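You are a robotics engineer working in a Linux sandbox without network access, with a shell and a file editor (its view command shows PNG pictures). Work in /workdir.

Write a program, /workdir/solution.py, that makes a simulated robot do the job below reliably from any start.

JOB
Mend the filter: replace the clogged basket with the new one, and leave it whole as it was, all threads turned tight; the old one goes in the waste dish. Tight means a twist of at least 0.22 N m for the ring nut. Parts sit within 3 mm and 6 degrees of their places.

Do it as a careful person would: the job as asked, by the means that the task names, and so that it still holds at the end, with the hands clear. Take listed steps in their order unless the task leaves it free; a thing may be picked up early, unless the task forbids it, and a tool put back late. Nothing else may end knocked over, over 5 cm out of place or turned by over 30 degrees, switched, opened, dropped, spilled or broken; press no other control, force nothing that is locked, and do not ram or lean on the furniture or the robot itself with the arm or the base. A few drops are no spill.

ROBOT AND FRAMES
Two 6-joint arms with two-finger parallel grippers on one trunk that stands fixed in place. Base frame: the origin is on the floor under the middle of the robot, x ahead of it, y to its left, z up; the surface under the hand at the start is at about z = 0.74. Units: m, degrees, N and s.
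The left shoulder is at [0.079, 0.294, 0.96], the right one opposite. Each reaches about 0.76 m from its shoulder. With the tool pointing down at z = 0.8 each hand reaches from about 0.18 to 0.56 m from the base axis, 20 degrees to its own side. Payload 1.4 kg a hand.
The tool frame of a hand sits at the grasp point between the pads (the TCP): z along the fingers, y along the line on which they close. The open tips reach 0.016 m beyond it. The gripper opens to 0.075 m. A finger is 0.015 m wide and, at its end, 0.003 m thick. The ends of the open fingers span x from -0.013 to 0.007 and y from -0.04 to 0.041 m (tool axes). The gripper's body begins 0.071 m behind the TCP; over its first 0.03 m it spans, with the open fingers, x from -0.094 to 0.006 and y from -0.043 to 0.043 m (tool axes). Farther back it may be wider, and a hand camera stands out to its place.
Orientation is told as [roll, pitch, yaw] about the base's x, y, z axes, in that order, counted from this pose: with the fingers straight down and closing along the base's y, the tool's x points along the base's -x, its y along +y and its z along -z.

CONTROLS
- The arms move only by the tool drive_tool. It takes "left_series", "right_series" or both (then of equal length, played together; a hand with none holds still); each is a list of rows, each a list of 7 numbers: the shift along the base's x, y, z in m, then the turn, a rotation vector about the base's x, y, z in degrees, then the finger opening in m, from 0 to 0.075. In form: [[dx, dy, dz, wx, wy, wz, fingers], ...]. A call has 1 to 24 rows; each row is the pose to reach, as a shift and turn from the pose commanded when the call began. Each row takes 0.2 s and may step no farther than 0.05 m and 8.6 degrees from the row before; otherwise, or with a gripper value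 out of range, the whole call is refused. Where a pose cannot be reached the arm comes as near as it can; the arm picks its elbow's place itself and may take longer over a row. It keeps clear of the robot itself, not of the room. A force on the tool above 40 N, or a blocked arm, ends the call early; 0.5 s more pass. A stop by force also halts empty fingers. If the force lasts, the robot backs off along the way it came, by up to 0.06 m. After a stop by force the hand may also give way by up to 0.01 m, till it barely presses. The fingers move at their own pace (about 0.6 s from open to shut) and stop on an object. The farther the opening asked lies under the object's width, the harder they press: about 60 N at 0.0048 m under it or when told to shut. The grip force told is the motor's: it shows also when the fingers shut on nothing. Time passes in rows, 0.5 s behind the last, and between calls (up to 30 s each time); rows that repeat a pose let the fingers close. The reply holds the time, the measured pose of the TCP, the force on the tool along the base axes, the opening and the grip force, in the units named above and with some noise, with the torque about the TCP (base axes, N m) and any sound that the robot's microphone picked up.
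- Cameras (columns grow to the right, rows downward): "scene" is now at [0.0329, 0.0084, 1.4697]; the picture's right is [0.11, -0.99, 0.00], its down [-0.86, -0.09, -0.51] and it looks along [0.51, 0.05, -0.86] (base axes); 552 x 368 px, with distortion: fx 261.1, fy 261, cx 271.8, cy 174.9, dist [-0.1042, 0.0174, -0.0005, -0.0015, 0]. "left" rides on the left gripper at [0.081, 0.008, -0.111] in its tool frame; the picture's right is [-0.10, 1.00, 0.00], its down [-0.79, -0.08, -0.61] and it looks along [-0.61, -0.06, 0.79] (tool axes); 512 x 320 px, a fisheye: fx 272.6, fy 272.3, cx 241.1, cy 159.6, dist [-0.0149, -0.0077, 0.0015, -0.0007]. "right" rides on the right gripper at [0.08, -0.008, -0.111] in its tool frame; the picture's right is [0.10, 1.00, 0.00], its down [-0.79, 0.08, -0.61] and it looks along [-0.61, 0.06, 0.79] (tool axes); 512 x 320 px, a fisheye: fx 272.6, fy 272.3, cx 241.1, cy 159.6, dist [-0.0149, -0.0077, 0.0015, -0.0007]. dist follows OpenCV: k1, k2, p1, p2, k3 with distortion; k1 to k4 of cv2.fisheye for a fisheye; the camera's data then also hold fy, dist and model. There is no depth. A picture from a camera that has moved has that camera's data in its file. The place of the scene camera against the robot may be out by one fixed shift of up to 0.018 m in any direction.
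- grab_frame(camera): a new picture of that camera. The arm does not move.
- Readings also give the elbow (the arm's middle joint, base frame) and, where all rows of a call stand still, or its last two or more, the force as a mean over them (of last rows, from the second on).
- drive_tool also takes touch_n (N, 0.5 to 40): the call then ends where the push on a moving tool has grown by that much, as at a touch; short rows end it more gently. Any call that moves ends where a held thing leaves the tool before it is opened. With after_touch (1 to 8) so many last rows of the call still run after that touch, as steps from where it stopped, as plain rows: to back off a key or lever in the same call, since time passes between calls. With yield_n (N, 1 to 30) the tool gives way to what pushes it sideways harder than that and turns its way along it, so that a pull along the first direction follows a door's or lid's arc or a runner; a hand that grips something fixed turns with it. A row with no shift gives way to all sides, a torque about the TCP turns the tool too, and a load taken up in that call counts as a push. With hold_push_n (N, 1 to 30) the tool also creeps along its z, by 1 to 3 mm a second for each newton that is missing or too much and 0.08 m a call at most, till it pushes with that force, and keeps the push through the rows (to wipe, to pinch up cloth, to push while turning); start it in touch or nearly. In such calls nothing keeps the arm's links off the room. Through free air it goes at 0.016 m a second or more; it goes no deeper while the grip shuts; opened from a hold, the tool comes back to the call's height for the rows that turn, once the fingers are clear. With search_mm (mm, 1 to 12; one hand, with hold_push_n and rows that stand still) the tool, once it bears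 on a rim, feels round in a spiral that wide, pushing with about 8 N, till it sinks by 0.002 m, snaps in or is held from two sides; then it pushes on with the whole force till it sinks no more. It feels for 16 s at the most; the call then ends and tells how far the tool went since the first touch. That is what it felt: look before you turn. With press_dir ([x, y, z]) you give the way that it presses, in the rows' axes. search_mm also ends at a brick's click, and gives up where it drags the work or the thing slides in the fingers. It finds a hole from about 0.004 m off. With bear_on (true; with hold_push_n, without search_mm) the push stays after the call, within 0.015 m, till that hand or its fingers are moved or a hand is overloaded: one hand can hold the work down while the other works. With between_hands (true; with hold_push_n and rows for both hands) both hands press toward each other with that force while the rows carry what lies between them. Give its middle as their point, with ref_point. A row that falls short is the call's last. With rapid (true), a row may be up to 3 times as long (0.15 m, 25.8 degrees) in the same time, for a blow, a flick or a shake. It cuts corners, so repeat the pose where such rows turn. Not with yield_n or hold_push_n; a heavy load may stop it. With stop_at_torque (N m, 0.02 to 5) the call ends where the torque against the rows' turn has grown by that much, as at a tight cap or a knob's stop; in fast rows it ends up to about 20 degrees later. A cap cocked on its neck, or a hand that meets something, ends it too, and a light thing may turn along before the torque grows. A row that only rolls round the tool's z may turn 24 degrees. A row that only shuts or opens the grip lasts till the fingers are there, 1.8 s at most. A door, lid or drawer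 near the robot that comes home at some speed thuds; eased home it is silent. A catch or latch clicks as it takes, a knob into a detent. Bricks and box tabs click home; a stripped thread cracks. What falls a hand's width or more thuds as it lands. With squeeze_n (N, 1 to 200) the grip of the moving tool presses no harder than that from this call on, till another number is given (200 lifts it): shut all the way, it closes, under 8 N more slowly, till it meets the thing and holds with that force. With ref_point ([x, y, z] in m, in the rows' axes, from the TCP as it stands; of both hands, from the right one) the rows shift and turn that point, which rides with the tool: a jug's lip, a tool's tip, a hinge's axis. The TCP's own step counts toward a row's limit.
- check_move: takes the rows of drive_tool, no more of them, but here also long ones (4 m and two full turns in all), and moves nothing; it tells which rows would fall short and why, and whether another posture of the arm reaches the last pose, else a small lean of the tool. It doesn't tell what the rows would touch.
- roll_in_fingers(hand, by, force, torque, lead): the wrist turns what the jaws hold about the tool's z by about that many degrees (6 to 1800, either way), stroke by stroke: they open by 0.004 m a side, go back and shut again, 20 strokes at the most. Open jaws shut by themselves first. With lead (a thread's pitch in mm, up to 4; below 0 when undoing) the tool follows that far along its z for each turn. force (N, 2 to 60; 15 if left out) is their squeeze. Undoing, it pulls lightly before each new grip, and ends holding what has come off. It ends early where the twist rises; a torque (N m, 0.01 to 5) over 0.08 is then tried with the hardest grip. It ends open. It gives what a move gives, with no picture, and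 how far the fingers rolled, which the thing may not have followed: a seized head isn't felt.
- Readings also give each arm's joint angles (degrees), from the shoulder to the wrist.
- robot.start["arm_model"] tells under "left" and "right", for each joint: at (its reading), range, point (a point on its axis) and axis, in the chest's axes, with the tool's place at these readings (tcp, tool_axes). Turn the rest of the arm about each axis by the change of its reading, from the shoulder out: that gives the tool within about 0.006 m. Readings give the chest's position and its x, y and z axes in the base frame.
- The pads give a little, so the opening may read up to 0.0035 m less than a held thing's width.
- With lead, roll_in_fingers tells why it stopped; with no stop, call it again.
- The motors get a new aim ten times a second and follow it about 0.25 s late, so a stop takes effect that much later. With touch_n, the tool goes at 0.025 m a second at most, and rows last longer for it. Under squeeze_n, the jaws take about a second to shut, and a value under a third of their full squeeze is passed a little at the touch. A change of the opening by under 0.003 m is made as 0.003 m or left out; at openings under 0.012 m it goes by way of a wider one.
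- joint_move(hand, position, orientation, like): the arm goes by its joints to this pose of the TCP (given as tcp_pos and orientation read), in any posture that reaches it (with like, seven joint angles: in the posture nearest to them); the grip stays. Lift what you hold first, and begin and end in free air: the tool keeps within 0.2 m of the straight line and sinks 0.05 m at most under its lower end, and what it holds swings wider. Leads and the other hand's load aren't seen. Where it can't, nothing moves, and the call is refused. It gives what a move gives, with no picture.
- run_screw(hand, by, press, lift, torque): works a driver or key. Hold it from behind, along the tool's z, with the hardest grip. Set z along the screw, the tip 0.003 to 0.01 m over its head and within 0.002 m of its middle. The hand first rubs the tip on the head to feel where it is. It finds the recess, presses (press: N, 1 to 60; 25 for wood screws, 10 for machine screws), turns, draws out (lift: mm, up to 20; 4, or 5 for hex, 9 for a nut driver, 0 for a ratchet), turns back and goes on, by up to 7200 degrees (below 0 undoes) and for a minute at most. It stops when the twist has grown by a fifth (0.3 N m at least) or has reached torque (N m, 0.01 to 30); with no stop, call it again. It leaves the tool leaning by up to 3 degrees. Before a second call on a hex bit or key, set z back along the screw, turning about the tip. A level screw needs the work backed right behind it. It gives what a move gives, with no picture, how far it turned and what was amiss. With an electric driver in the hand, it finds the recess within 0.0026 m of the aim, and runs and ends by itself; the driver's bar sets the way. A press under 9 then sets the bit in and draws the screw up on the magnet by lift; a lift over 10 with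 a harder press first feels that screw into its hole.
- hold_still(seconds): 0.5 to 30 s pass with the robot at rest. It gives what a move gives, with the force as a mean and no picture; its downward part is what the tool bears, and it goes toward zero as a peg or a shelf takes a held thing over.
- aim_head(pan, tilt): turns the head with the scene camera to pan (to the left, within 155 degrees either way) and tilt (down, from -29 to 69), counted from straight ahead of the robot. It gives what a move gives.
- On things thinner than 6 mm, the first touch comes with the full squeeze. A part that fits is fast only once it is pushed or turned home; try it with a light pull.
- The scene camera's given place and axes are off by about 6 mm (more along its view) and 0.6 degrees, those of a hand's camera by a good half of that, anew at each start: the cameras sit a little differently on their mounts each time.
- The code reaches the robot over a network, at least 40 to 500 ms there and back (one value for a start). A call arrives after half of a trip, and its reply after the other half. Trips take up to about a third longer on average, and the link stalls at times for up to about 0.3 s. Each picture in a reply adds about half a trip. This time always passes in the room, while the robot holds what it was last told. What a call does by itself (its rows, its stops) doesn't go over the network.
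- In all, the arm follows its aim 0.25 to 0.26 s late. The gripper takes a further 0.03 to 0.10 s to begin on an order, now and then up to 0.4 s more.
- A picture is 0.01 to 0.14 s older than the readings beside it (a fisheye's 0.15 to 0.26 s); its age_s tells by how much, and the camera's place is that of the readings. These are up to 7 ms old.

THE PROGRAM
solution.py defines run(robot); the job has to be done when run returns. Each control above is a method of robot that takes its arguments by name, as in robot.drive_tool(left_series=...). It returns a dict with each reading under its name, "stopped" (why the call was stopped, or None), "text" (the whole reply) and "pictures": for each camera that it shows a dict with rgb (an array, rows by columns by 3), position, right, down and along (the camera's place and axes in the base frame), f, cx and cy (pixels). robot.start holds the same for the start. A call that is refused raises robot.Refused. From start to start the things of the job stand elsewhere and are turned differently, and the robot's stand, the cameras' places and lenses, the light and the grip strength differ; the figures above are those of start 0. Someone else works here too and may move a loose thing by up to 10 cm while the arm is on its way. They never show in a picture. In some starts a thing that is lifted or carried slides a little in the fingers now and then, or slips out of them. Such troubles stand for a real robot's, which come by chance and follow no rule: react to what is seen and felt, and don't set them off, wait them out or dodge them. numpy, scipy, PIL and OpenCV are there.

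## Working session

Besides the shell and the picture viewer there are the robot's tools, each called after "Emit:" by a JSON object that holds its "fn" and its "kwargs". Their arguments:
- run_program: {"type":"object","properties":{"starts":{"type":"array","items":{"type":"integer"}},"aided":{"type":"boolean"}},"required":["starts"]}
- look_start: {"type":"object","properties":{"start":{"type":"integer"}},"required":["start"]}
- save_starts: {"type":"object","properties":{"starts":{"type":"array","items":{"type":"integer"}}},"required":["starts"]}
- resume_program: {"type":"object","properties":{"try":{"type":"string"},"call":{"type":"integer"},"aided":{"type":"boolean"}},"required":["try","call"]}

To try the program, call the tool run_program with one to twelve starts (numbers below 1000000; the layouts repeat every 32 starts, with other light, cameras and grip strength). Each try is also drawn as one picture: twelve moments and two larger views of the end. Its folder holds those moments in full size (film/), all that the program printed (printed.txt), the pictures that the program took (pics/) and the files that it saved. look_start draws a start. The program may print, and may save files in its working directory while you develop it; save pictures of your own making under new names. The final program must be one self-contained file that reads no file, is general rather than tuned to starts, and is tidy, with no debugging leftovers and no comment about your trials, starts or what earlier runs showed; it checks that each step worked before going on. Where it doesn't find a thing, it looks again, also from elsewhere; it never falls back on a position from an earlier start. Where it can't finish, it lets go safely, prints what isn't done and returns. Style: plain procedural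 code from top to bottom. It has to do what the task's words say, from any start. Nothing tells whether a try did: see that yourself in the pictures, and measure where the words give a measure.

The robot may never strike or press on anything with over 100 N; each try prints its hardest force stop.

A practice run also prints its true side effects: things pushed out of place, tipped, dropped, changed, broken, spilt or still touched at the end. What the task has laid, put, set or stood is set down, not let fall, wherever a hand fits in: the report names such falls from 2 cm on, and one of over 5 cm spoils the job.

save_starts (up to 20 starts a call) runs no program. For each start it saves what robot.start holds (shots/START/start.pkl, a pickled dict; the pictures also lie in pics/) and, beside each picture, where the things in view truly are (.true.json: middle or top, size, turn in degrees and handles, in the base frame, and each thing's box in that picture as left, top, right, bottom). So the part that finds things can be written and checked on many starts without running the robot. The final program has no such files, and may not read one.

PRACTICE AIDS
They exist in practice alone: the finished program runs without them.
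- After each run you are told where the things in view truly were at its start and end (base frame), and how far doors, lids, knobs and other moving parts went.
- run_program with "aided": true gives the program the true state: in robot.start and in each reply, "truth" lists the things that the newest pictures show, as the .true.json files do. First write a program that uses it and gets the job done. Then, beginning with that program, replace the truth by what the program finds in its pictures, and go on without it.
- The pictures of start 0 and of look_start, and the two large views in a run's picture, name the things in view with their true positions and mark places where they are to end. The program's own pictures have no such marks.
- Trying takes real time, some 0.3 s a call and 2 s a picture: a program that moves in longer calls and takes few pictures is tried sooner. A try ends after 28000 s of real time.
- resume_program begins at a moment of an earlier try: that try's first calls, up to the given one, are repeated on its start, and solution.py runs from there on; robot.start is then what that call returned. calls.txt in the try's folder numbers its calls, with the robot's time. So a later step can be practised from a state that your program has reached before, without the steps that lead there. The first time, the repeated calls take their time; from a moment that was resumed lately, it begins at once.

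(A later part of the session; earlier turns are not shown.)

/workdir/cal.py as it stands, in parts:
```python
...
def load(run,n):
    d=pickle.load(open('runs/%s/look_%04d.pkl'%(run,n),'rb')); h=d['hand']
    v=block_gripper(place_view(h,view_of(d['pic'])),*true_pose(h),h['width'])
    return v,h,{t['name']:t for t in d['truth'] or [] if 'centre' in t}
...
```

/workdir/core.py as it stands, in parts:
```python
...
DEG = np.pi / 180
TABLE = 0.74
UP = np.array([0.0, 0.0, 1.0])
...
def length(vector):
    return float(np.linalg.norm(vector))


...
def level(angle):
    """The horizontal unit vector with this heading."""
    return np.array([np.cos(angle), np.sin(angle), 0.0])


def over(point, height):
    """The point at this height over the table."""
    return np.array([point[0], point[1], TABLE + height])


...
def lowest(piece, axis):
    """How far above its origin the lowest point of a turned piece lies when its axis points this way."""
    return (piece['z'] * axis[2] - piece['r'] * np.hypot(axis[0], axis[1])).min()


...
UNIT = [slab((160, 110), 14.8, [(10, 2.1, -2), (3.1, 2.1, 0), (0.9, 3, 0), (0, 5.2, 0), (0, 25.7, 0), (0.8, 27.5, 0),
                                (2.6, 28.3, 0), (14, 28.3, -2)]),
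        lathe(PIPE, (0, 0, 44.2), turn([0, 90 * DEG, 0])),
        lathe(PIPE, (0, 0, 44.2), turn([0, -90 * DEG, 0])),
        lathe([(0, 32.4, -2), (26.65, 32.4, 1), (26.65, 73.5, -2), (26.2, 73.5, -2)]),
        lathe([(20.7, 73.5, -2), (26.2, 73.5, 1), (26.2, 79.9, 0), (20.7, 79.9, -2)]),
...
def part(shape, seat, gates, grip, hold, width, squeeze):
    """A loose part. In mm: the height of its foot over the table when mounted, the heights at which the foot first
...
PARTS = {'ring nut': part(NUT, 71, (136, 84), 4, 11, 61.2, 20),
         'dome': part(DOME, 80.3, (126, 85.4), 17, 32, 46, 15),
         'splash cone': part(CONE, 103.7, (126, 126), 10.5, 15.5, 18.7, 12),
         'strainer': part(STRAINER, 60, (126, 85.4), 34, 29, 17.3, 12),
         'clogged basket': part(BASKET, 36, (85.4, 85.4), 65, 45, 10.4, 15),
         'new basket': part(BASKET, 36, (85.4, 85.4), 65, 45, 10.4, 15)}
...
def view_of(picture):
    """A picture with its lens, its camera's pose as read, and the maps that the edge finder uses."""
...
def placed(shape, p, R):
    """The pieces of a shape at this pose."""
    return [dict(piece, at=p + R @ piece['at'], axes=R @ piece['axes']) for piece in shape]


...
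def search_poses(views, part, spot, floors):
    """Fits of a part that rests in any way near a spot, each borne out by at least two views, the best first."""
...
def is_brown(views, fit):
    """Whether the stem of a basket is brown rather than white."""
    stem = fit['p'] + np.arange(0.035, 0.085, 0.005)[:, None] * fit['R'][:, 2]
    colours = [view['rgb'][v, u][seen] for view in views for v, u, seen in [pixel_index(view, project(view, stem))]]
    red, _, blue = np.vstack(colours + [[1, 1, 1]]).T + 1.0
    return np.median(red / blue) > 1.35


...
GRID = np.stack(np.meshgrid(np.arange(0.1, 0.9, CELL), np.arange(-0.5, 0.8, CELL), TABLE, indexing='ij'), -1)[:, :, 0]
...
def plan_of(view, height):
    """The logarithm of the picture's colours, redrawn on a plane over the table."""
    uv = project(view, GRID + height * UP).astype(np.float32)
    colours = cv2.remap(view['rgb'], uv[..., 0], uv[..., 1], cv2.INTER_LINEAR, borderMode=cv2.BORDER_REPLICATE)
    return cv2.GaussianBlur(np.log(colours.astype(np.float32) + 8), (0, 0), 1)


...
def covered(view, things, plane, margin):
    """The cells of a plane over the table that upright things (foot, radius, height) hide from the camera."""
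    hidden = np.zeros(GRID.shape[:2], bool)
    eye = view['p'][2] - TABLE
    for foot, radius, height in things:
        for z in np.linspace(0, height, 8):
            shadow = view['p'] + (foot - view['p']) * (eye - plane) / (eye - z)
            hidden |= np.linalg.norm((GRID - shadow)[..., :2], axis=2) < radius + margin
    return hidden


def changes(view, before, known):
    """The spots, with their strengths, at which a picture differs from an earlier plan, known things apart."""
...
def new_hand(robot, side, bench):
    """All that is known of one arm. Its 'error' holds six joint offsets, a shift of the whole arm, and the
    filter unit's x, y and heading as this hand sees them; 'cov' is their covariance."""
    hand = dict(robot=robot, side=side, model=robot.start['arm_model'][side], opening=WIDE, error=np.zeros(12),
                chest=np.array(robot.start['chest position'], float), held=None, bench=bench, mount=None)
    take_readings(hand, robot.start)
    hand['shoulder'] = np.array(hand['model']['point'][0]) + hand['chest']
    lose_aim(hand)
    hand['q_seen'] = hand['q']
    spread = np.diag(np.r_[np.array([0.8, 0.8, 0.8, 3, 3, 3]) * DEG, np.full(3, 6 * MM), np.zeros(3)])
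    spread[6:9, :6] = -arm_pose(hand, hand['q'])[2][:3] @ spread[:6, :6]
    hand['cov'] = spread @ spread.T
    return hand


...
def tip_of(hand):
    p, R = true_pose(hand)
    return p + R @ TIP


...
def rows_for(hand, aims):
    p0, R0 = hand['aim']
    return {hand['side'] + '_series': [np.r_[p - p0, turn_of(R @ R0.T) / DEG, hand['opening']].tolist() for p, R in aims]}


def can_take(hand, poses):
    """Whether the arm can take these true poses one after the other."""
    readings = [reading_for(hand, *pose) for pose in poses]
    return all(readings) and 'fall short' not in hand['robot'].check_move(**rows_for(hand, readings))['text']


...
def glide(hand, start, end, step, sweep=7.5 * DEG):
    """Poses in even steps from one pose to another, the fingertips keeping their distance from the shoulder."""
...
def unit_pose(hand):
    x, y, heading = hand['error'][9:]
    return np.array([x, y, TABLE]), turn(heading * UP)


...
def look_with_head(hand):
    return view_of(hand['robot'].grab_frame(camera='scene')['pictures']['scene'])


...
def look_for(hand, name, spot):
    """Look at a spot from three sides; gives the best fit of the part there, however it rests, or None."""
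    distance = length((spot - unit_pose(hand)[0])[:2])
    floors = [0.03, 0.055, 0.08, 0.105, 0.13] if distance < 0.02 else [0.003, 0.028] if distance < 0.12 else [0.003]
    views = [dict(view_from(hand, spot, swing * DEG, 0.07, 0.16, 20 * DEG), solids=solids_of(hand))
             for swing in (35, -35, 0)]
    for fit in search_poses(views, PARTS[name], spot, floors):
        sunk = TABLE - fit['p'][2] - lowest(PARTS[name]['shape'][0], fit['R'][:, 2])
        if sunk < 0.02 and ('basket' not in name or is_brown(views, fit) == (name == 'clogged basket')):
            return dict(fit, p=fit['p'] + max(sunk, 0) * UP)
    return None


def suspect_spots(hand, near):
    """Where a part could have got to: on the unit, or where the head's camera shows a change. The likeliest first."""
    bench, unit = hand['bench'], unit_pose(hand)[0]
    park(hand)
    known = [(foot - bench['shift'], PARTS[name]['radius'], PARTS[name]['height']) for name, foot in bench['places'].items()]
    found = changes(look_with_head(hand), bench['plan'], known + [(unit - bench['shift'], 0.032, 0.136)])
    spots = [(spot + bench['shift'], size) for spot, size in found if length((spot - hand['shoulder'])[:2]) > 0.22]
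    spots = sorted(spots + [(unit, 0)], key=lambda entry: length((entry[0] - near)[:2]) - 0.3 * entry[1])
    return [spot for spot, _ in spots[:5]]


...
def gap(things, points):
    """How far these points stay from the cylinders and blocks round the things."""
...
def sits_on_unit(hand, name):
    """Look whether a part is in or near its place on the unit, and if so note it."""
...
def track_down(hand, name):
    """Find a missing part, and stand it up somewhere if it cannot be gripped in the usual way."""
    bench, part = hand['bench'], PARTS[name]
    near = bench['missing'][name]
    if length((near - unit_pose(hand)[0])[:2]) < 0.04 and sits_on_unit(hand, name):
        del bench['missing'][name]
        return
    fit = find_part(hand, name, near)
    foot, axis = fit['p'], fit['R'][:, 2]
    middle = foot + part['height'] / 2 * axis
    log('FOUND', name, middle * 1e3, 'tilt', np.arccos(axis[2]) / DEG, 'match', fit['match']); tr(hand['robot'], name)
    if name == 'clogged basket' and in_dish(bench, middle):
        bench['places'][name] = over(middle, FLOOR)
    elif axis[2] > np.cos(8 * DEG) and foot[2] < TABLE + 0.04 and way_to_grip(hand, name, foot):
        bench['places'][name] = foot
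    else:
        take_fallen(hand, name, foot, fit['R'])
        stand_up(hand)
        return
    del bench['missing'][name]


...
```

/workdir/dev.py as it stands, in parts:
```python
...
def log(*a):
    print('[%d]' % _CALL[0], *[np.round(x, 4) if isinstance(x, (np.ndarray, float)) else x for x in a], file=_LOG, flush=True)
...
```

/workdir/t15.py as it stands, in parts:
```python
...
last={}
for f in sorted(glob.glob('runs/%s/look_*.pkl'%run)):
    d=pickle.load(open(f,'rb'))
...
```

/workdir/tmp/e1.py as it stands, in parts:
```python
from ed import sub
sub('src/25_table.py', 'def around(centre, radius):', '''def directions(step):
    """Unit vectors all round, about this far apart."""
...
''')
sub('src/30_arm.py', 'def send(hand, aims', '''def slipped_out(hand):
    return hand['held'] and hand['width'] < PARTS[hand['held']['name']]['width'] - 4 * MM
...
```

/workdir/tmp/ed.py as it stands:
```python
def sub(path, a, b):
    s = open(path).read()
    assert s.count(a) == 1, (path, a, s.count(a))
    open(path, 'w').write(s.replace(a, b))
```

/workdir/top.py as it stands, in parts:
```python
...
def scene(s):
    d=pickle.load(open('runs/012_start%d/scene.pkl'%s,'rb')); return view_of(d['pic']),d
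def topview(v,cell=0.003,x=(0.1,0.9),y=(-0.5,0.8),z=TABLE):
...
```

```bash
cd /workdir; cat > lg <<'EOF'
#!/bin/bash
# lg RUN : the main events
grep -E "PLAN|DROP|AGAIN|FAILED|FOUND|TAKE|STAND|poses|changes|STOP|TEXT|CAUGHT|\] (at|gripped|down) |==" -A${2:-0} --no-group-separator runs/$1/log.txt | cut -c1-${3:-230}
EOF
chmod +x lg; for s in 50 51 52 53; do echo "=== $s"; ./lg 021_start$s; done
```

```text
=== 50
[2] PLAN [('clogged basket', 0), ('dome', 0)]
[3] == get_ready []
[18]   poses [435. 321.] 1 11.5s sc 126 match 0.81 tilt 1 [418. 351. 795.] | alt sc 11 match 0.53 tilt 26 [404. 348. 803.]
[18] FOUND new basket [418.2074 350.5194 794.7285] tilt 1.3928 match 0.8123
[19] == put_aside ['ring nut']
[108] == put_aside ['dome']
[127] DROP dome [409.7188   7.0556 887.2188]
[128] AGAIN the dome slipped out of the fingers
[136]   poses [409.   8.] 2 12.7s sc 2 match 0.51 tilt 124 [459.  33. 769.] | alt sc -14 match 0.44 tilt 56 [443.  58. 785.]
[139]   changes [(100, 528, 0.19), (100, 636, 0.62), (100, 724, 0.56), (164, 488, 0.22), (268, 752, 0.59), (272, 796, 0.55), (324, 760, 0.57), (380, 728, 0.52), (412, 760, 0.53), (440, 636, 0.6), (496, 796, 0.7), (516, 748, 0.66),
[145]   poses [485.  89.] 5 31.0s sc 72 match 0.72 tilt 2 [476.  88. 852.] | alt sc 55 match 0.72 tilt 177 [480.  90. 793.]
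[151]   poses [437. 633.] 1 7.9s sc -45 match 0.31 tilt 137 [465. 713. 792.] | alt sc -61 match 0.27 tilt 138 [440. 714. 791.]
[157]   poses [ 97. 633.] 1 7.7s sc -27 match 0.40 tilt 143 [ 85. 697. 774.] | alt sc -36 match 0.34 tilt 68 [ 90. 708. 829.]
[163]   poses [513. 745.] 1 5.6s sc -17 match 0.39 tilt 56 [524. 740. 816.] | alt sc -23 match 0.38 tilt 121 [513. 730. 771.]
[169]   poses [ 97. 525.] 1 9.6s sc -12 match 0.39 tilt 88 [102. 466. 767.] | alt sc -17 match 0.36 tilt 85 [ 86. 489. 762.]
[169] FOUND dome [475.6053  87.7299 851.6474] tilt 1.9083 match 0.7158
[269] FAILED the left hand cannot get at the dome
=== 51
[2] PLAN [('strainer', 0), ('dome', 0)]
[3] == get_ready []
[18]   poses [414. 390.] 1 12.3s sc 158 match 0.88 tilt 1 [394. 404. 793.] | alt sc 5 match 0.52 tilt 114 [418. 426. 744.]
[18] FOUND new basket [393.6611 404.3366 793.3251] tilt 0.7038 match 0.8785
[19] == put_aside ['ring nut']
[95] == put_aside ['dome']
[107] TEXT heard: thud
[107] DROP dome [578.5325 321.4542 884.0784]
[108] AGAIN the dome slipped out of the fingers
[116]   poses [579. 322.] 1 9.3s sc 83 match 0.80 tilt 1 [555. 272. 770.] | alt sc 17 match 0.55 tilt 176 [563. 270. 751.]
[116] FOUND dome [554.8474 271.9341 769.9006] tilt 0.8287 match 0.7962
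[117] == put_aside ['dome']
[146] == put_aside ['splash cone']
[168] == put_aside ['strainer']
[180] TEXT heard: thud
[180] DROP strainer [541.2021 495.3266 884.2914]
[181] AGAIN the strainer slipped out of the fingers
[189]   poses [541. 495.] 1 6.0s sc 96 match 0.89 tilt 0 [547. 403. 763.] | alt sc -10 match 0.45 tilt 87 [534. 418. 757.]
[189] FOUND strainer [546.9913 403.3342 763.2243] tilt 0.3457 match 0.8912
[190] == put_aside ['strainer']
[190] == throw_away []
[213] == put_back ['new basket']
[253] == put_back ['strainer']
[305] == put_back ['splash cone']
[340] == put_back ['dome']
[381] == put_back ['ring nut']
[425] == tighten []
=== 52
[2] PLAN [('ring nut', 0), ('dome', 1)]
[3] == get_ready []
[18]   poses [555. 396.] 1 12.5s sc 172 match 0.88 tilt 1 [523. 372. 798.] | alt sc -2 match 0.50 tilt 38 [503. 377. 784.]
[18] FOUND new basket [522.6618 372.4994 797.8783] tilt 1.2527 match 0.8816
[19] == put_aside ['ring nut']
[102] DROP ring nut [536.3151 232.5961 896.8979]
[103] AGAIN the ring nut slipped out of the fingers
[111]   poses [535. 234.] 1 6.9s sc 136 match 0.87 tilt 179 [536. 189. 750.] | alt sc 57 match 0.70 tilt 4 [535. 188. 747.]
[111] FOUND ring nut [536.2351 189.2728 751.5317] tilt 179.2813 match 0.8665
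[112] TAKE ring nut [536.0971 189.2951 762.6808] [ 0.0124 -0.002  -0.9999] swing 89.9837 tilt -42.0
[129] at t 259.1 tip [551.7 195.3 752.5] [-0.4 42.  76.7] aim-read [ -6.5  -2.8 -15.7] [-0.3  1.2 -0.4] F [-5.9 -0.1  4.7] T [ 0.44 -0.29  0.23] w 0.0745 0.1
[130] gripped t 261.3 tip [551.3 194.6 753.3] [-0.4 42.2 76.9] aim-read [ -6.1  -2.1 -16.4] [-0.1  1.1 -0.5] F [-3.   0.3  2.8] T [ 0.29 -0.17  0.18] w 0.0603 16.8
[135] STAND ring nut [414.9043 484.6994 740.    ] swing -90.0 tilt 38.0 of 136.4825
[143] down t 285.1 tip [411.9 486.3 765.4] [ -0.6 -37.8 -62.3] aim-read [ -3.4  -4.6 -10.9] [-0.3  0.7 -0.2] F [-0.2 -1.   1.3] T [-0.03  0.03  0.  ] w 0.075 0.2
[152]   poses [415. 485.] 1 7.5s sc 142 match 0.93 tilt 90 [414. 488. 770.] | alt sc 119 match 0.87 tilt 89 [413. 488. 772.]
[152] FOUND ring nut [413.6714 487.9652 771.0158] tilt 89.9189 match 0.9317
[153] TAKE ring nut [408.6351 497.9129 771.    ] [ 0.4517 -0.8922  0.0014] swing -92.7297 tilt -46.0
[170] at t 329.0 tip [408.5 494.5 769.7] [  0.7  46.1 -62.3] aim-read [ -5.4   0.5 -18.5] [-0.4  0.2  0.3] F [-5.3 -5.3  8.1] T [-0.62 -0.57 -0.49] w 0.0748 0.0
[171] gripped t 331.4 tip [410.9 495.4 768.9] [  2.4  46.  -61.1] aim-read [ -7.7  -0.3 -18. ] [-0.9  1.2  0.2] F [ 1.4 -1.8  6.3] T [-0.51 -0.38 -0.2 ] w 0.0607 16.7
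[175] STAND ring nut [414.9043 484.6994 740.    ] swing 0.0 tilt 42.0 of 45.0571
[183] down t 352.8 tip [422.6 496.  745.9] [  0.2 -44.9  27.8] aim-read [ -9.3  -9.1 -12.8] [-2.   2.7 -0.1] F [-2.3 -1.   6.8] T [0.21 0.18 0.11] w 0.0745 0.2
[192]   poses [415. 485.] 1 7.0s sc 144 match 0.98 tilt 1 [426. 495. 753.] | alt sc 60 match 0.66 tilt 172 [427. 496. 751.]
[192] FOUND ring nut [425.6313 495.3693 752.7331] tilt 0.9895 match 0.9788
[193] == put_aside ['ring nut']
[193] == put_aside ['dome']
[217] == put_aside ['splash cone']
[238] == put_aside ['strainer']
[257] == throw_away []
[291] == put_back ['new basket']
[331] == put_back ['strainer']
[390] == put_back ['splash cone']
[428] == put_back ['dome']
[448] TEXT heard: thud
[448] DROP dome [526.7481 171.0104 887.1183]
[449] AGAIN the dome slipped out of the fingers
[457]   poses [528. 171.] 2 13.7s sc 77 match 0.78 tilt 1 [557. 199. 768.] | alt sc 45 match 0.89 tilt 6 [504. 109. 800.]
[457] FOUND dome [556.7058 199.2754 768.3365] tilt 0.9652 match 0.7829
[458] == put_back ['dome']
[507] == put_back ['ring nut']
[552] == tighten []
=== 53
[2] PLAN [('dome', 0), ('clogged basket', 0)]
[3] == get_ready []
[18]   poses [577. 308.] 1 11.8s sc 159 match 0.89 tilt 1 [562. 344. 797.] | alt sc -2 match 0.49 tilt 108 [591. 331. 753.]
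[18] FOUND new basket [562.3599 343.6031 796.7037] tilt 1.3859 match 0.8873
[19] == put_aside ['ring nut']
[113] == put_aside ['dome']
[125] TEXT heard: thud
[125] DROP dome [431.6853 292.6749 884.8861]
[126] TEXT heard: thud, thud, thud, thud
[126] AGAIN the dome slipped out of the fingers
[134]   poses [431. 293.] 1 8.2s sc 38 match 0.67 tilt 44 [529. 303. 777.] | alt sc 9 match 0.53 tilt 80 [425. 184. 796.]
[137]   changes [(100, 660, 0.59), (100, 796, 0.37), (144, 492, 0.29), (228, 796, 0.67), (268, 744, 0.68), (344, 796, 0.61), (356, 740, 0.61), (424, 648, 0.59), (432, 772, 0.6), (456, 680, 0.6), (528, 792, 0.54), (616, 796, 0.43)]
[143]   poses [471. 135.] 5 33.6s sc 41 match 0.70 tilt 178 [470. 134. 788.] | alt sc 3 match 0.55 tilt 150 [485. 132. 788.]
[149]   poses [426. 642.] 1 7.7s sc -49 match 0.28 tilt 59 [413. 719. 776.] | alt sc -49 match 0.30 tilt 131 [437. 705. 802.]
[155]   poses [458. 674.] 1 7.5s sc -38 match 0.35 tilt 90 [427. 728. 769.] | alt sc -41 match 0.36 tilt 55 [415. 730. 775.]
[161]   poses [358. 734.] 1 8.4s sc -26 match 0.40 tilt 56 [350. 668. 770.] | alt sc -46 match 0.34 tilt 85 [354. 679. 762.]
[167]   poses [270. 738.] 1 8.1s sc -29 match 0.39 tilt 43 [286. 772. 777.] | alt sc -52 match 0.33 tilt 72 [273. 723. 813.]
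[167] FOUND dome [470.3749 134.3687 787.7022] tilt 177.5723 match 0.7036
[168] TAKE dome [469.2002 134.24   815.5771] [ 0.0421  0.0046 -0.9991] swing 90.0 tilt -42.0
[179] at t 388.2 tip [466.9 133.9 784. ] [ 0.2 42.  68.1] aim-read [ 0.4 -0.4  0.2] [-0.4 -0.3 -0.1] F [ 0.3  0.7 -0.1] T [ 0.02  0.   -0.03] w 0.0691 0.1
[180] gripped t 390.5 tip [466.4 133.4 783.8] [ 0.7 42.2 68.5] aim-read [0.9 0.1 0.5] [-0.4 -0.7 -0.2] F [-0.8  0.   0. ] T [0.07 0.05 0.14] w 0.0535 13.1
[182] STOP stopped in row 12 (left hand): the held thing left the tool; the commanded pose is now the measured one
[182] TEXT stopped in row 12 (left hand): the held thing left the tool; the commanded pose is now the measured one
[182] AGAIN the dome slipped out of the fingers
[194]   poses [467. 135.] 5 31.8s sc 44 match 0.72 tilt 176 [469. 134. 789.] | alt sc -16 match 0.43 tilt 71 [465. 121. 823.]
[197]   changes [(100, 660, 0.59), (100, 796, 0.35), (144, 492, 0.29), (232, 796, 0.68), (360, 744, 0.64), (424, 652, 0.65), (428, 96, 0.18), (524, 792, 0.57), (612, 796, 0.53)]
[203]   poses [470. 136.] 5 33.4s sc 47 match 0.72 tilt 178 [469. 136. 790.] | alt sc -17 match 0.41 tilt 80 [462. 128. 807.]
[203] FOUND dome [469.4606 135.5935 790.1119] tilt 177.9433 match 0.7227
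[204] TAKE dome [469.3765 136.5913 817.994 ] [ 0.003  -0.0358 -0.9994] swing -89.9714 tilt -46.0
[213] at t 497.3 tip [468.9 140.2 785.9] [   0.2   45.7 -111.3] aim-read [-1.  -0.6 -2.4] [ 0.5  0.1 -0.5] F [-0.2  0.5  0.3] T [-0.02 -0.02  0.01] w 0.0691 0.1
[214] gripped t 499.3 tip [469.5 140.3 783.9] [   0.2   45.8 -111.5] aim-read [-1.5 -0.7 -0.4] [ 0.4  0.2 -0.3] F [ 0.9 -2.  -0.3] T [0.13 0.14 0.47] w 0.0535 13.1
[216] STOP stopped in row 12 (left hand): the held thing left the tool; the commanded pose is now the measured one
[216] TEXT stopped in row 12 (left hand): the held thing left the tool; the commanded pose is now the measured one
[216] AGAIN the dome slipped out of the fingers
[228]   poses [468. 139.] 5 33.8s sc 15 match 0.54 tilt 33 [498. 113. 902.] | alt sc 14 match 0.58 tilt 148 [469. 100. 921.]
[231]   changes [(100, 660, 0.6), (100, 796, 0.35), (144, 492, 0.29), (228, 796, 0.69), (308, 780, 0.42), (360, 744, 0.64), (400, 796, 0.6), (404, 88, 0.41), (416, 188, 0.28), (428, 652, 0.64), (468, 80, 0.28), (524, 784, 0.55), (
[237]   poses [406.  82.] 2 13.6s sc 4 match 0.52 tilt 130 [436.  82. 774.] | alt sc -10 match 0.46 tilt 58 [423. 103. 786.]
[243]   poses [470.  74.] 2 10.6s sc 7 match 0.60 tilt 165 [474. 129. 785.] | alt sc -2 match 0.48 tilt 2 [485. 134. 802.]
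[249]   poses [418. 182.] 2 13.4s sc 14 match 0.55 tilt 57 [430. 182. 763.] | alt sc 2 match 0.51 tilt 44 [435. 191. 780.]
[255]   poses [465. 133.] 5 31.8s sc 13 match 0.55 tilt 147 [486. 119. 909.] | alt sc 4 match 0.51 tilt 146 [459. 123. 816.]
[261]   poses [430. 646.] 1 7.1s sc -46 match 0.35 tilt 140 [455. 708. 803.] | alt sc -48 match 0.30 tilt 65 [416. 715. 784.]
[261] FOUND dome [474.0379 129.4146 785.1652] tilt 165.2818 match 0.6005
[261] FAILED the left hand cannot get at the dome
```

```bash
cd /workdir && ls runs/021_start50/pics | grep scene; python3 - <<'EOF'
import cv2,glob,numpy as np
ims=[]
for s in (50,53):
    f=sorted(glob.glob('runs/021_start%d/pics/*scene.png'%s))
    ims.append(np.hstack([cv2.imread(x) for x in f[1:3]]))
cv2.imwrite('tmp/a.png',np.vstack(ims))
EOF
```

```text
000_scene.json
000_scene.png
007_scene.json
007_scene.png
166_scene.json
166_scene.png
```

View /workdir/tmp/a.png

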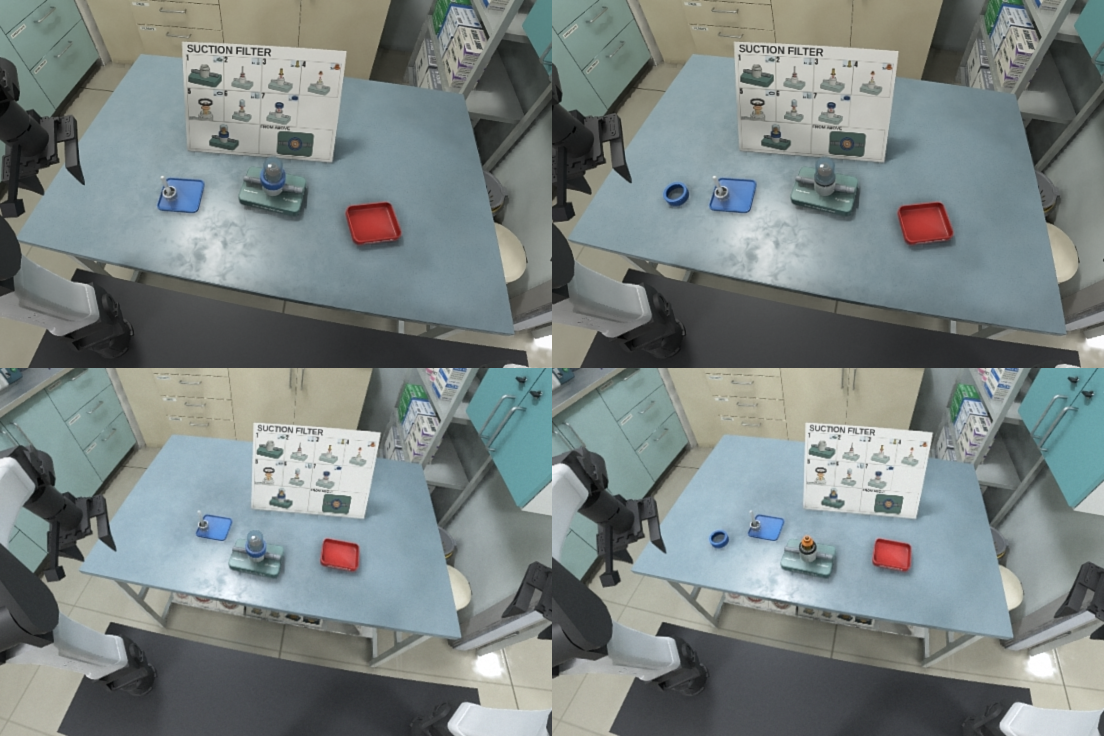

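```bash
cd /workdir && grep -E "check" runs/021_start50/log.txt | cut -c1-200 | sed -n '1,6p;50,53p'; grep -c check runs/021_start5*/log.txt; grep -E "^\[(16[0-9]|17[0-2])\]" runs/021_start50/log.txt | cut -c1-200; sed -n '165,172p' runs/021_start50/calls.txt | cut -c1-300
```

```text
[170]   check left hand would fall short: row 1, 2, 3 (row 1: the arm would meet the robot's body; short by 0.489 m and 88.0
[171]   check left hand would fall short: row 1, 2, 3 (row 1: the arm would meet the robot's body; short by 0.489 m and 88.0
[172]   check left hand would fall short: row 1, 2, 3 (row 1: the arm would meet the robot's body; short by 0.488 m and 88.0
[173]   check left hand would fall short: row 1, 2, 3 (row 1: the arm would meet the robot's body; short by 0.488 m and 88.0
[174]   check left hand would fall short: row 1, 2, 3 (row 1: the arm would meet the robot's body; short by 0.489 m and 88.0
[175]   check left hand would fall short: row 1, 2, 3 (row 1: the arm would meet the robot's body; short by 0.488 m and 88.0
[219]   check left hand would fall short: row 1, 2, 3 (row 1: the arm would meet the robot's body; short by 0.488 m and 88.0
[220]   check left hand would fall short: row 1, 2, 3 (row 1: the arm would meet the robot's body; short by 0.486 m and 88.0
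[221]   check left hand would fall short: row 1, 2, 3 (row 1: the arm would meet the robot's body; short by 0.487 m and 88.0
[222]   check left hand would fall short: row 1, 2, 3 (row 1: the arm would meet the robot's body; short by 0.49 m and 88.0 
runs/021_start50/log.txt:100
runs/021_start51/log.txt:0
runs/021_start52/log.txt:0
runs/021_start53/log.txt:0
[163]   poses [513. 745.] 1 5.6s sc -17 match 0.39 tilt 56 [524. 740. 816.] | alt sc -23 match 0.38 tilt 121 [513. 730. 771.]
[169]   poses [ 97. 525.] 1 9.6s sc -12 match 0.39 tilt 88 [102. 466. 767.] | alt sc -17 match 0.36 tilt 85 [ 86. 489. 762.]
[169] FOUND dome [475.6053  87.7299 851.6474] tilt 1.9083 match 0.7158
[169]    truth dome [483.  93. 848.] -92.0 0
[170]   check left hand would fall short: row 1, 2, 3 (row 1: the arm would meet the robot's body; short by 0.489 m and 88.0
[171]   check left hand would fall short: row 1, 2, 3 (row 1: the arm would meet the robot's body; short by 0.489 m and 88.0
[172]   check left hand would fall short: row 1, 2, 3 (row 1: the arm would meet the robot's body; short by 0.488 m and 88.0
165 363.9 s grab_frame
166 368.2 s drive_tool
167 368.2 s grab_frame
168 370.9 s drive_tool
169 371.0 s grab_frame
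170 380.8 s check_move
171 380.9 s check_move
172 381.0 s check_move
```

```bash
cd /workdir && cat > tmp/e2.py <<'EOF'
from ed import sub
sub('src/30_arm.py', '''    return all(readings) and 'fall short' not in hand['robot'].check_move(**rows_for(hand, readings))['text']
''', '''    if not all(readings):
        return False
    way = glide(hand, hand['aim'], readings[0], 0.15, 25 * DEG) + readings[1:]
    return 'fall short' not in hand['robot'].check_move(**rows_for(hand, way))['text']
''')
sub('src/25_table.py', '''    eye = view['p'][2] - TABLE
    for foot, radius, height in things:
        for z in np.linspace(0, height, 8):
            shadow = view['p'] + (foot - view['p']) * (eye - plane) / (eye - z)
            hidden |= np.linalg.norm((GRID - shadow)[..., :2], axis=2) < radius + margin
''', '''    for foot, radius, height in things:
        for z in foot[2] + np.linspace(0, height, 8):
            scale = (view['p'][2] - TABLE - plane) / (view['p'][2] - z)
            shadow = view['p'] + scale * (foot - view['p'])
            hidden |= np.linalg.norm((GRID - shadow)[..., :2], axis=2) < scale * radius + margin
''')
sub('src/35_plan.py', '''    found = changes(look_with_head(hand), bench['plan'], known + [(unit - bench['shift'], 0.032, 0.136)])
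    spots = [(spot + bench['shift'], size) for spot, size in found if length((spot - hand['shoulder'])[:2]) > 0.22]
    spots = sorted(spots + [(unit, 0)], key=lambda entry: length((entry[0] - near)[:2]) - 0.3 * entry[1])
''', '''    known += [(unit - bench['shift'], 0.03, 0.136), (tip_of(hand), 0.075, 0.2), (hand['shoulder'], 0.1, 0.2)]
    spots = [(spot + bench['shift'], size) for spot, size in changes(look_with_head(hand), bench['plan'], known)
             if length((spot - hand['shoulder'])[:2]) < 0.72]
    spots = sorted(spots + [(unit, 0)], key=lambda entry: length((entry[0] - near)[:2]) - 0.3 * entry[1])
''')
sub('src/35_plan.py', '''    for fit in search_poses(views, PARTS[name], spot, floors):
        sunk = TABLE - fit['p'][2] - lowest(PARTS[name]['shape'][0], fit['R'][:, 2])
        if sunk < 0.02 and ('basket' not in name or is_brown(views, fit) == (name == 'clogged basket')):
            return dict(fit, p=fit['p'] + max(sunk, 0) * UP)
    return None
''', '''    for fit in search_poses(views, part, spot, floors):
        sunk = TABLE - fit['p'][2] - lowest(part['shape'][0], fit['R'][:, 2])
        possible = sunk < 0.02 and gap(placed(UNIT, *unit_pose(hand)), fit['p'] + part['height'] / 2 * fit['R'][:, 2]) > 0
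        if possible and ('basket' not in name or is_brown(views, fit) == (name == 'clogged basket')):
            return dict(fit, p=fit['p'] + max(sunk, 0) * UP)
    return None
''')
sub('src/35_plan.py', '''    distance = length((spot - unit_pose(hand)[0])[:2])
    floors = [0.03, 0.055, 0.08, 0.105, 0.13] if''', '''    part, distance = PARTS[name], length((spot - unit_pose(hand)[0])[:2])
    floors = [0.03, 0.055, 0.08, 0.105, 0.13] if''')
sub('src/45_fallen.py', "[:2]) < 0.04 and sits_on_unit(hand, name):", "[:2]) < 0.13 and sits_on_unit(hand, name):")
EOF
PYTHONPATH=tmp python3 tmp/e2.py && ./mk exp16.py && python3 - <<'EOF'
import pickle
from core import *
for s in (50,53):
    run='runs/021_start%d'%s
    import glob
    d=pickle.load(open(run+'/scene.pkl','rb')); v=view_of(d['pic'])
    h=pickle.load(open(sorted(glob.glob(run+'/look_*.pkl'))[-1],'rb'))['hand']; bench=h['bench']; unit=unit_pose(h)[0]
    tip=over(h['shoulder']+0.27*level(38*DEG),0.24)
    known = [(foot - bench['shift'], PARTS[name]['radius'], PARTS[name]['height']) for name, foot in bench['places'].items()]
    known += [(unit - bench['shift'], 0.03, 0.136), (tip, 0.075, 0.2), (h['shoulder'], 0.1, 0.2)]
    print([(np.round(p[:2]*1e3),round(float(x),2)) for p,x in changes(v,bench['plan'],known)])
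    c=covered(v,known,0.02,0.01)
    pl=np.clip(np.exp(plan_of(v,0.02))-8,0,255).astype(np.uint8); pl[c]=pl[c]//2+[0,0,0]
    cv2.imwrite('tmp/m%d.png'%s,cv2.resize(pl[::-1,::-1,::-1],None,fx=1.6,fy=1.6))
cv2.imwrite('tmp/a.png',np.hstack([cv2.imread('tmp/m%d.png'%s) for s in (50,53)]))
EOF
```

```text
[(array([264., 756.]), 0.53), (array([268., 796.]), 0.55), (array([612., 752.]), 0.6)]
[(array([228., 796.]), 0.69), (array([404.,  88.]), 0.42), (array([412., 172.]), 0.28), (array([468.,  80.]), 0.29), (array([620., 796.]), 0.37)]
```

View /workdir/tmp/a.png

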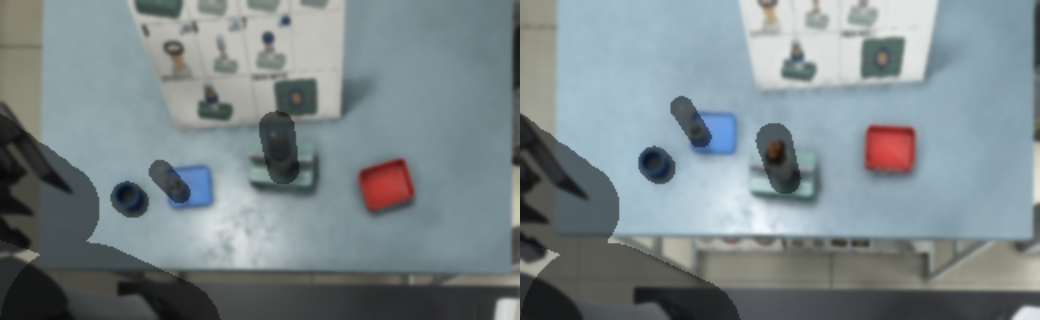

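```bash
cd /workdir && cat > tmp/e3.py <<'EOF'
from ed import sub
sub('src/35_plan.py', '''             if length((spot - hand['shoulder'])[:2]) < 0.72]''', '''             if length((spot - hand['shoulder'])[:2]) < 0.72 and abs(spot[1]) < 0.7]''')
EOF
PYTHONPATH=tmp python3 tmp/e3.py && ./mk exp16.py; cat > lg <<'EOF'
#!/bin/bash
# lg RUN : the main events
grep -E "PLAN|DROP|AGAIN|FAILED|FOUND|TAKE|STAND|poses|changes|STOP|CAUGHT" runs/$1/log.txt | grep -vE "^\[1?[0-9]\] +(poses|FOUND)" | sed -E 's/([0-9]\.[0-9]{2})[0-9]+/\1/g; s/([0-9]{3})\.[0-9]+/\1/g; s/ +/ /g' | cut -c1-${2:-170}
EOF
```

```text
(no output)
```

Emit:
{"fn": "run_program", "kwargs": {"starts": [54,55,56,57,58,59,60,61], "aided": true}}

```text
start 54: the program ran to its end; ended at 429 s after 195 calls; force stops 0; side effects: none; picture: runs/022_start54/film.png
truly, at the start (base frame, m): suction filter unit middle [0.44, 0.203, 0.783], turned -128.0 degrees; new basket middle [0.559, 0.345, 0.791], turned -17.0 degrees; coarse strainer middle [0.44, 0.203, 0.822], turned -128.0 degrees; splash cone middle [0.44, 0.203, 0.853], turned -128.0 degrees; filter dome middle [0.44, 0.203, 0.848], turned -128.0 degrees; ring nut middle [0.44, 0.203, 0.816], turned -128.0 degrees; waste dish top [0.538, -0.122, 0.746], turned -125.0 degrees; blue spares tray middle [0.577, 0.377, 0.745], turned -94.0 degrees; waste dish middle [0.538, -0.122, 0.753], turned -125.0 degrees
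truly, at the end (base frame, m): suction filter unit middle [0.44, 0.203, 0.783], turned -128.0 degrees; new basket middle [0.559, 0.345, 0.791], turned -17.0 degrees; coarse strainer middle [0.532, 0.165, 0.753], turned -171.0 degrees; splash cone middle [0.417, 0.002, 0.75], turned -154.0 degrees; seal ring middle [0.44, 0.203, 0.817], turned -128.0 degrees; filter dome middle [0.432, 0.395, 0.767], turned -102.0 degrees; ring nut middle [0.469, 0.509, 0.751], turned -33.0 degrees; clogged basket middle [0.44, 0.204, 0.821], turned -128.0 degrees; waste dish top [0.538, -0.122, 0.746], turned -125.0 degrees; blue spares tray middle [0.577, 0.377, 0.745], turned -94.0 degrees
Trying again: the strainer slipped out of the fingers.
Trying again: the strainer did not come between the fingers.
Stopped: the left hand cannot get at the strainer. Still to do: open the filter, change the baskets, put the filter together, tighten the ring nut.

start 55: the program ran to its end; ended at 919 s after 584 calls; force stops 0; side effects: none; picture: runs/022_start55/film.png
truly, at the start (base frame, m): suction filter unit middle [0.295, 0.188, 0.783], turned -60.0 degrees; new basket middle [0.371, 0.43, 0.791], turned 22.0 degrees; coarse strainer middle [0.295, 0.188, 0.822], turned -60.0 degrees; splash cone middle [0.295, 0.188, 0.853], turned -60.0 degrees; seal ring middle [0.295, 0.188, 0.817], turned -60.0 degrees; filter dome middle [0.295, 0.188, 0.848], turned -60.0 degrees; ring nut middle [0.295, 0.188, 0.816], turned -60.0 degrees; clogged basket middle [0.295, 0.188, 0.821], turned -60.0 degrees; waste dish top [0.402, -0.077, 0.746], turned -79.0 degrees; blue spares tray middle [0.39, 0.437, 0.745], turned -82.0 degrees; waste dish middle [0.402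, -0.077, 0.753], turned -79.0 degrees; suction filter leaflet middle [0.652, 0.108, 0.873], turned -102.0 degrees
truly, at the end (base frame, m): suction filter unit middle [0.295, 0.188, 0.783], turned -60.0 degrees; new basket middle [0.295, 0.188, 0.821], turned -27.0 degrees; coarse strainer middle [0.295, 0.188, 0.822], turned -132.0 degrees; splash cone middle [0.295, 0.188, 0.853], turned -55.0 degrees; filter dome middle [0.295, 0.188, 0.848], turned -42.0 degrees; ring nut middle [0.295, 0.188, 0.816], turned -2.0 degrees; clogged basket middle [0.408, -0.082, 0.791], turned -82.0 degrees; waste dish top [0.402, -0.077, 0.746], turned -79.0 degrees; blue spares tray middle [0.389, 0.438, 0.745], turned -83.0 degrees
Trying again: the strainer slipped out of the fingers.
Trying again: the strainer is not where it was.
Trying again: the dome slipped out of the fingers.
The filter is mended.

start 56: the program ran to its end; ended at 547 s after 265 calls; force stops 0; side effects: sf clogged was dropped, not set down; picture: runs/022_start56/film.png
truly, at the start (base frame, m): suction filter unit middle [0.543, 0.263, 0.783], turned -112.0 degrees; new basket middle [0.46, 0.423, 0.791], turned -135.0 degrees; coarse strainer middle [0.543, 0.263, 0.822], turned -112.0 degrees; splash cone middle [0.543, 0.263, 0.853], turned -112.0 degrees; filter dome middle [0.543, 0.263, 0.848], turned -112.0 degrees; ring nut middle [0.543, 0.263, 0.816], turned -112.0 degrees; waste dish top [0.516, -0.056, 0.746], turned -82.0 degrees; waste dish middle [0.516, -0.056, 0.753], turned -82.0 degrees; blue spares tray middle [0.482, 0.438, 0.745], turned -77.0 degrees
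truly, at the end (base frame, m): suction filter unit middle [0.543, 0.263, 0.783], turned -112.0 degrees; new basket middle [0.46, 0.423, 0.791], turned -135.0 degrees; coarse strainer middle [0.46, 0.603, 0.762], turned -73.0 degrees; splash cone middle [0.374, 0.559, 0.75], turned 13.0 degrees; seal ring middle [0.542, 0.263, 0.817], turned -111.0 degrees; filter dome middle [0.387, 0.313, 0.767], turned -105.0 degrees; ring nut middle [0.453, 0.097, 0.751], turned -74.0 degrees; clogged basket middle [0.568, 0.288, 0.812], turned 56.0 degrees; waste dish top [0.516, -0.056, 0.746], turned -82.0 degrees; blue spares tray middle [0.482, 0.438, 0.745], turned -77.0 degrees
Trying again: the splash cone slipped out of the fingers.
Trying again: the clogged basket slipped out of the fingers.
Stopped: the clogged basket is not to be found. Still to do: change the baskets, put the filter together, tighten the ring nut.

start 57: the program ran to its end; ended at 1306 s after 812 calls; force stops 0; side effects: none; picture: runs/022_start57/film.png
truly, at the start (base frame, m): suction filter unit middle [0.41, 0.128, 0.783], turned -22.0 degrees; new basket middle [0.412, 0.291, 0.791], turned -123.0 degrees; coarse strainer middle [0.41, 0.128, 0.822], turned -22.0 degrees; splash cone middle [0.41, 0.128, 0.853], turned -22.0 degrees; filter dome middle [0.41, 0.128, 0.848], turned -22.0 degrees; ring nut middle [0.41, 0.128, 0.816], turned -22.0 degrees; waste dish top [0.385, -0.144, 0.746], turned -83.0 degrees; waste dish middle [0.385, -0.144, 0.753], turned -83.0 degrees; blue spares tray middle [0.395, 0.323, 0.745], turned -92.0 degrees
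truly, at the end (base frame, m): suction filter unit middle [0.41, 0.128, 0.783], turned -22.0 degrees; new basket middle [0.41, 0.127, 0.821], turned 78.0 degrees; coarse strainer middle [0.41, 0.127, 0.822], turned -23.0 degrees; splash cone middle [0.41, 0.127, 0.853], turned -21.0 degrees; filter dome middle [0.41, 0.128, 0.848], turned -24.0 degrees; ring nut middle [0.41, 0.128, 0.816], turned 21.0 degrees; clogged basket middle [0.383, -0.149, 0.791], turned -38.0 degrees; waste dish top [0.385, -0.144, 0.746], turned -83.0 degrees; blue spares tray middle [0.408, 0.317, 0.745], turned -69.0 degrees; waste dish middle [0.385, -0.144, 0.753], turned -83.0 degrees
Trying again: the clogged basket slipped out of the fingers.
Trying again: the new basket slipped out of the fingers.
Trying again: the new basket is not where it seemed to be.
Trying again: the new basket did not come between the fingers.
The filter is mended.

start 58: the program ran to its end; ended at 582 s after 369 calls; force stops 0; side effects: none; picture: runs/022_start58/film.png
truly, at the start (base frame, m): suction filter unit middle [0.498, 0.087, 0.783], turned -32.0 degrees; new basket middle [0.485, 0.273, 0.791], turned -113.0 degrees; coarse strainer middle [0.498, 0.087, 0.822], turned -32.0 degrees; splash cone middle [0.498, 0.087, 0.853], turned -32.0 degrees; filter dome middle [0.498, 0.087, 0.848], turned -32.0 degrees; ring nut middle [0.498, 0.087, 0.816], turned -32.0 degrees; waste dish top [0.503, -0.193, 0.746], turned -77.0 degrees; blue spares tray middle [0.464, 0.297, 0.745], turned -94.0 degrees; waste dish middle [0.503, -0.193, 0.753], turned -77.0 degrees
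truly, at the end (base frame, m): suction filter unit middle [0.498, 0.088, 0.783], turned -32.0 degrees; new basket middle [0.498, 0.087, 0.821], turned -134.0 degrees; splash cone middle [0.351, 0.004, 0.75], turned 20.0 degrees; seal ring middle [0.498, 0.087, 0.817], turned -32.0 degrees; filter dome middle [0.39, 0.45, 0.767], turned 18.0 degrees; ring nut middle [0.489, 0.476, 0.751], turned 1.0 degrees; clogged basket middle [0.502, -0.196, 0.791], turned -79.0 degrees; waste dish top [0.503, -0.193, 0.746], turned -77.0 degrees; blue spares tray middle [0.464, 0.297, 0.745], turned -94.0 degrees; waste dish middle [0.503, -0.193, 0.753], turned -77.0 degrees
Trying again: the splash cone slipped out of the fingers.
Trying again: the strainer slipped out of the fingers.
Stopped: the left hand cannot get at the strainer. Still to do: put the filter together, tighten the ring nut.

start 59: the program ran to its end; ended at 373 s after 192 calls; force stops 0; side effects: sf clogged was dropped, not set down; picture: runs/022_start59/film.png
truly, at the start (base frame, m): suction filter unit middle [0.488, 0.117, 0.783], turned -54.0 degrees; new basket middle [0.463, 0.294, 0.791], turned -55.0 degrees; coarse strainer middle [0.488, 0.117, 0.822], turned -54.0 degrees; splash cone middle [0.488, 0.117, 0.853], turned -54.0 degrees; filter dome middle [0.488, 0.117, 0.848], turned -54.0 degrees; ring nut middle [0.488, 0.117, 0.816], turned -54.0 degrees; waste dish top [0.452, -0.137, 0.746], turned -88.0 degrees; waste dish middle [0.452, -0.137, 0.753], turned -88.0 degrees; blue spares tray middle [0.444, 0.324, 0.745], turned -69.0 degrees
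truly, at the end (base frame, m): suction filter unit middle [0.488, 0.117, 0.783], turned -54.0 degrees; new basket middle [0.463, 0.294, 0.791], turned -55.0 degrees; coarse strainer middle [0.335, 0.073, 0.762], turned -68.0 degrees; splash cone middle [0.373, -0.01, 0.75], turned -75.0 degrees; seal ring middle [0.488, 0.117, 0.817], turned -54.0 degrees; filter dome middle [0.372, 0.483, 0.767], turned 0.0 degrees; ring nut middle [0.466, 0.515, 0.751], turned 60.0 degrees; clogged basket middle [0.334, 0.032, 0.753], turned -77.0 degrees; waste dish top [0.452, -0.137, 0.746], turned -88.0 degrees; blue spares tray middle [0.444, 0.324, 0.745], turned -69.0 degrees; waste dish middle [0.452, -0.137, 0.753], turned -88.0 degrees
Trying again: the clogged basket slipped out of the fingers.
Stopped: the right hand cannot get at the clogged basket. Still to do: change the baskets, put the filter together, tighten the ring nut.

start 60: the program ran to its end; ended at 927 s after 617 calls; force stops 0; side effects: none; picture: runs/022_start60/film.png
truly, at the start (base frame, m): suction filter unit middle [0.498, 0.232, 0.783], turned -102.0 degrees; new basket middle [0.503, 0.452, 0.791], turned 118.0 degrees; coarse strainer middle [0.498, 0.232, 0.822], turned -102.0 degrees; splash cone middle [0.498, 0.232, 0.853], turned -102.0 degrees; filter dome middle [0.498, 0.232, 0.848], turned -102.0 degrees; ring nut middle [0.498, 0.232, 0.816], turned -102.0 degrees; waste dish top [0.492, -0.055, 0.746], turned -92.0 degrees; waste dish middle [0.492, -0.055, 0.753], turned -92.0 degrees; blue spares tray middle [0.487, 0.427, 0.745], turned -118.0 degrees
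truly, at the end (base frame, m): suction filter unit middle [0.498, 0.232, 0.783], turned -102.0 degrees; new basket middle [0.499, 0.232, 0.821], turned 91.0 degrees; coarse strainer middle [0.498, 0.232, 0.822], turned -115.0 degrees; splash cone middle [0.498, 0.232, 0.853], turned -66.0 degrees; filter dome middle [0.499, 0.232, 0.848], turned -102.0 degrees; ring nut middle [0.498, 0.232, 0.816], turned -42.0 degrees; clogged basket middle [0.496, -0.068, 0.791], turned -133.0 degrees; waste dish top [0.497, -0.066, 0.746], turned -92.0 degrees; blue spares tray middle [0.487, 0.427, 0.745], turned -118.0 degrees
Trying again: the splash cone slipped out of the fingers.
Trying again: the splash cone did not come between the fingers.
Trying again: the splash cone slipped out of the fingers.
Trying again: the strainer slipped out of the fingers.
The filter is mended.

start 61: the program ran to its end; ended at 1007 s after 611 calls; force stops 0; side effects: none; picture: runs/022_start61/film.png
truly, at the start (base frame, m): suction filter unit middle [0.518, 0.115, 0.783], turned -145.0 degrees; new basket middle [0.587, 0.369, 0.791], turned 45.0 degrees; coarse strainer middle [0.518, 0.115, 0.822], turned -145.0 degrees; splash cone middle [0.518, 0.115, 0.853], turned -145.0 degrees; filter dome middle [0.518, 0.115, 0.848], turned -145.0 degrees; ring nut middle [0.518, 0.115, 0.816], turned -145.0 degrees; waste dish top [0.589, -0.161, 0.746], turned -104.0 degrees; waste dish middle [0.589, -0.161, 0.753], turned -104.0 degrees; blue spares tray middle [0.583, 0.336, 0.745], turned -81.0 degrees
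truly, at the end (base frame, m): suction filter unit middle [0.518, 0.115, 0.783], turned -145.0 degrees; new basket middle [0.518, 0.115, 0.821], turned 17.0 degrees; coarse strainer middle [0.518, 0.115, 0.822], turned -96.0 degrees; splash cone middle [0.518, 0.115, 0.853], turned -143.0 degrees; filter dome middle [0.518, 0.115, 0.848], turned -145.0 degrees; ring nut middle [0.518, 0.115, 0.816], turned 40.0 degrees; clogged basket middle [0.59, -0.164, 0.791], turned -176.0 degrees; waste dish top [0.589, -0.161, 0.746], turned -104.0 degrees; blue spares tray middle [0.583, 0.336, 0.745], turned -81.0 degrees
Trying again: the ring nut slipped out of the fingers.
Trying again: the strainer slipped out of the fingers.
The filter is mended.
```

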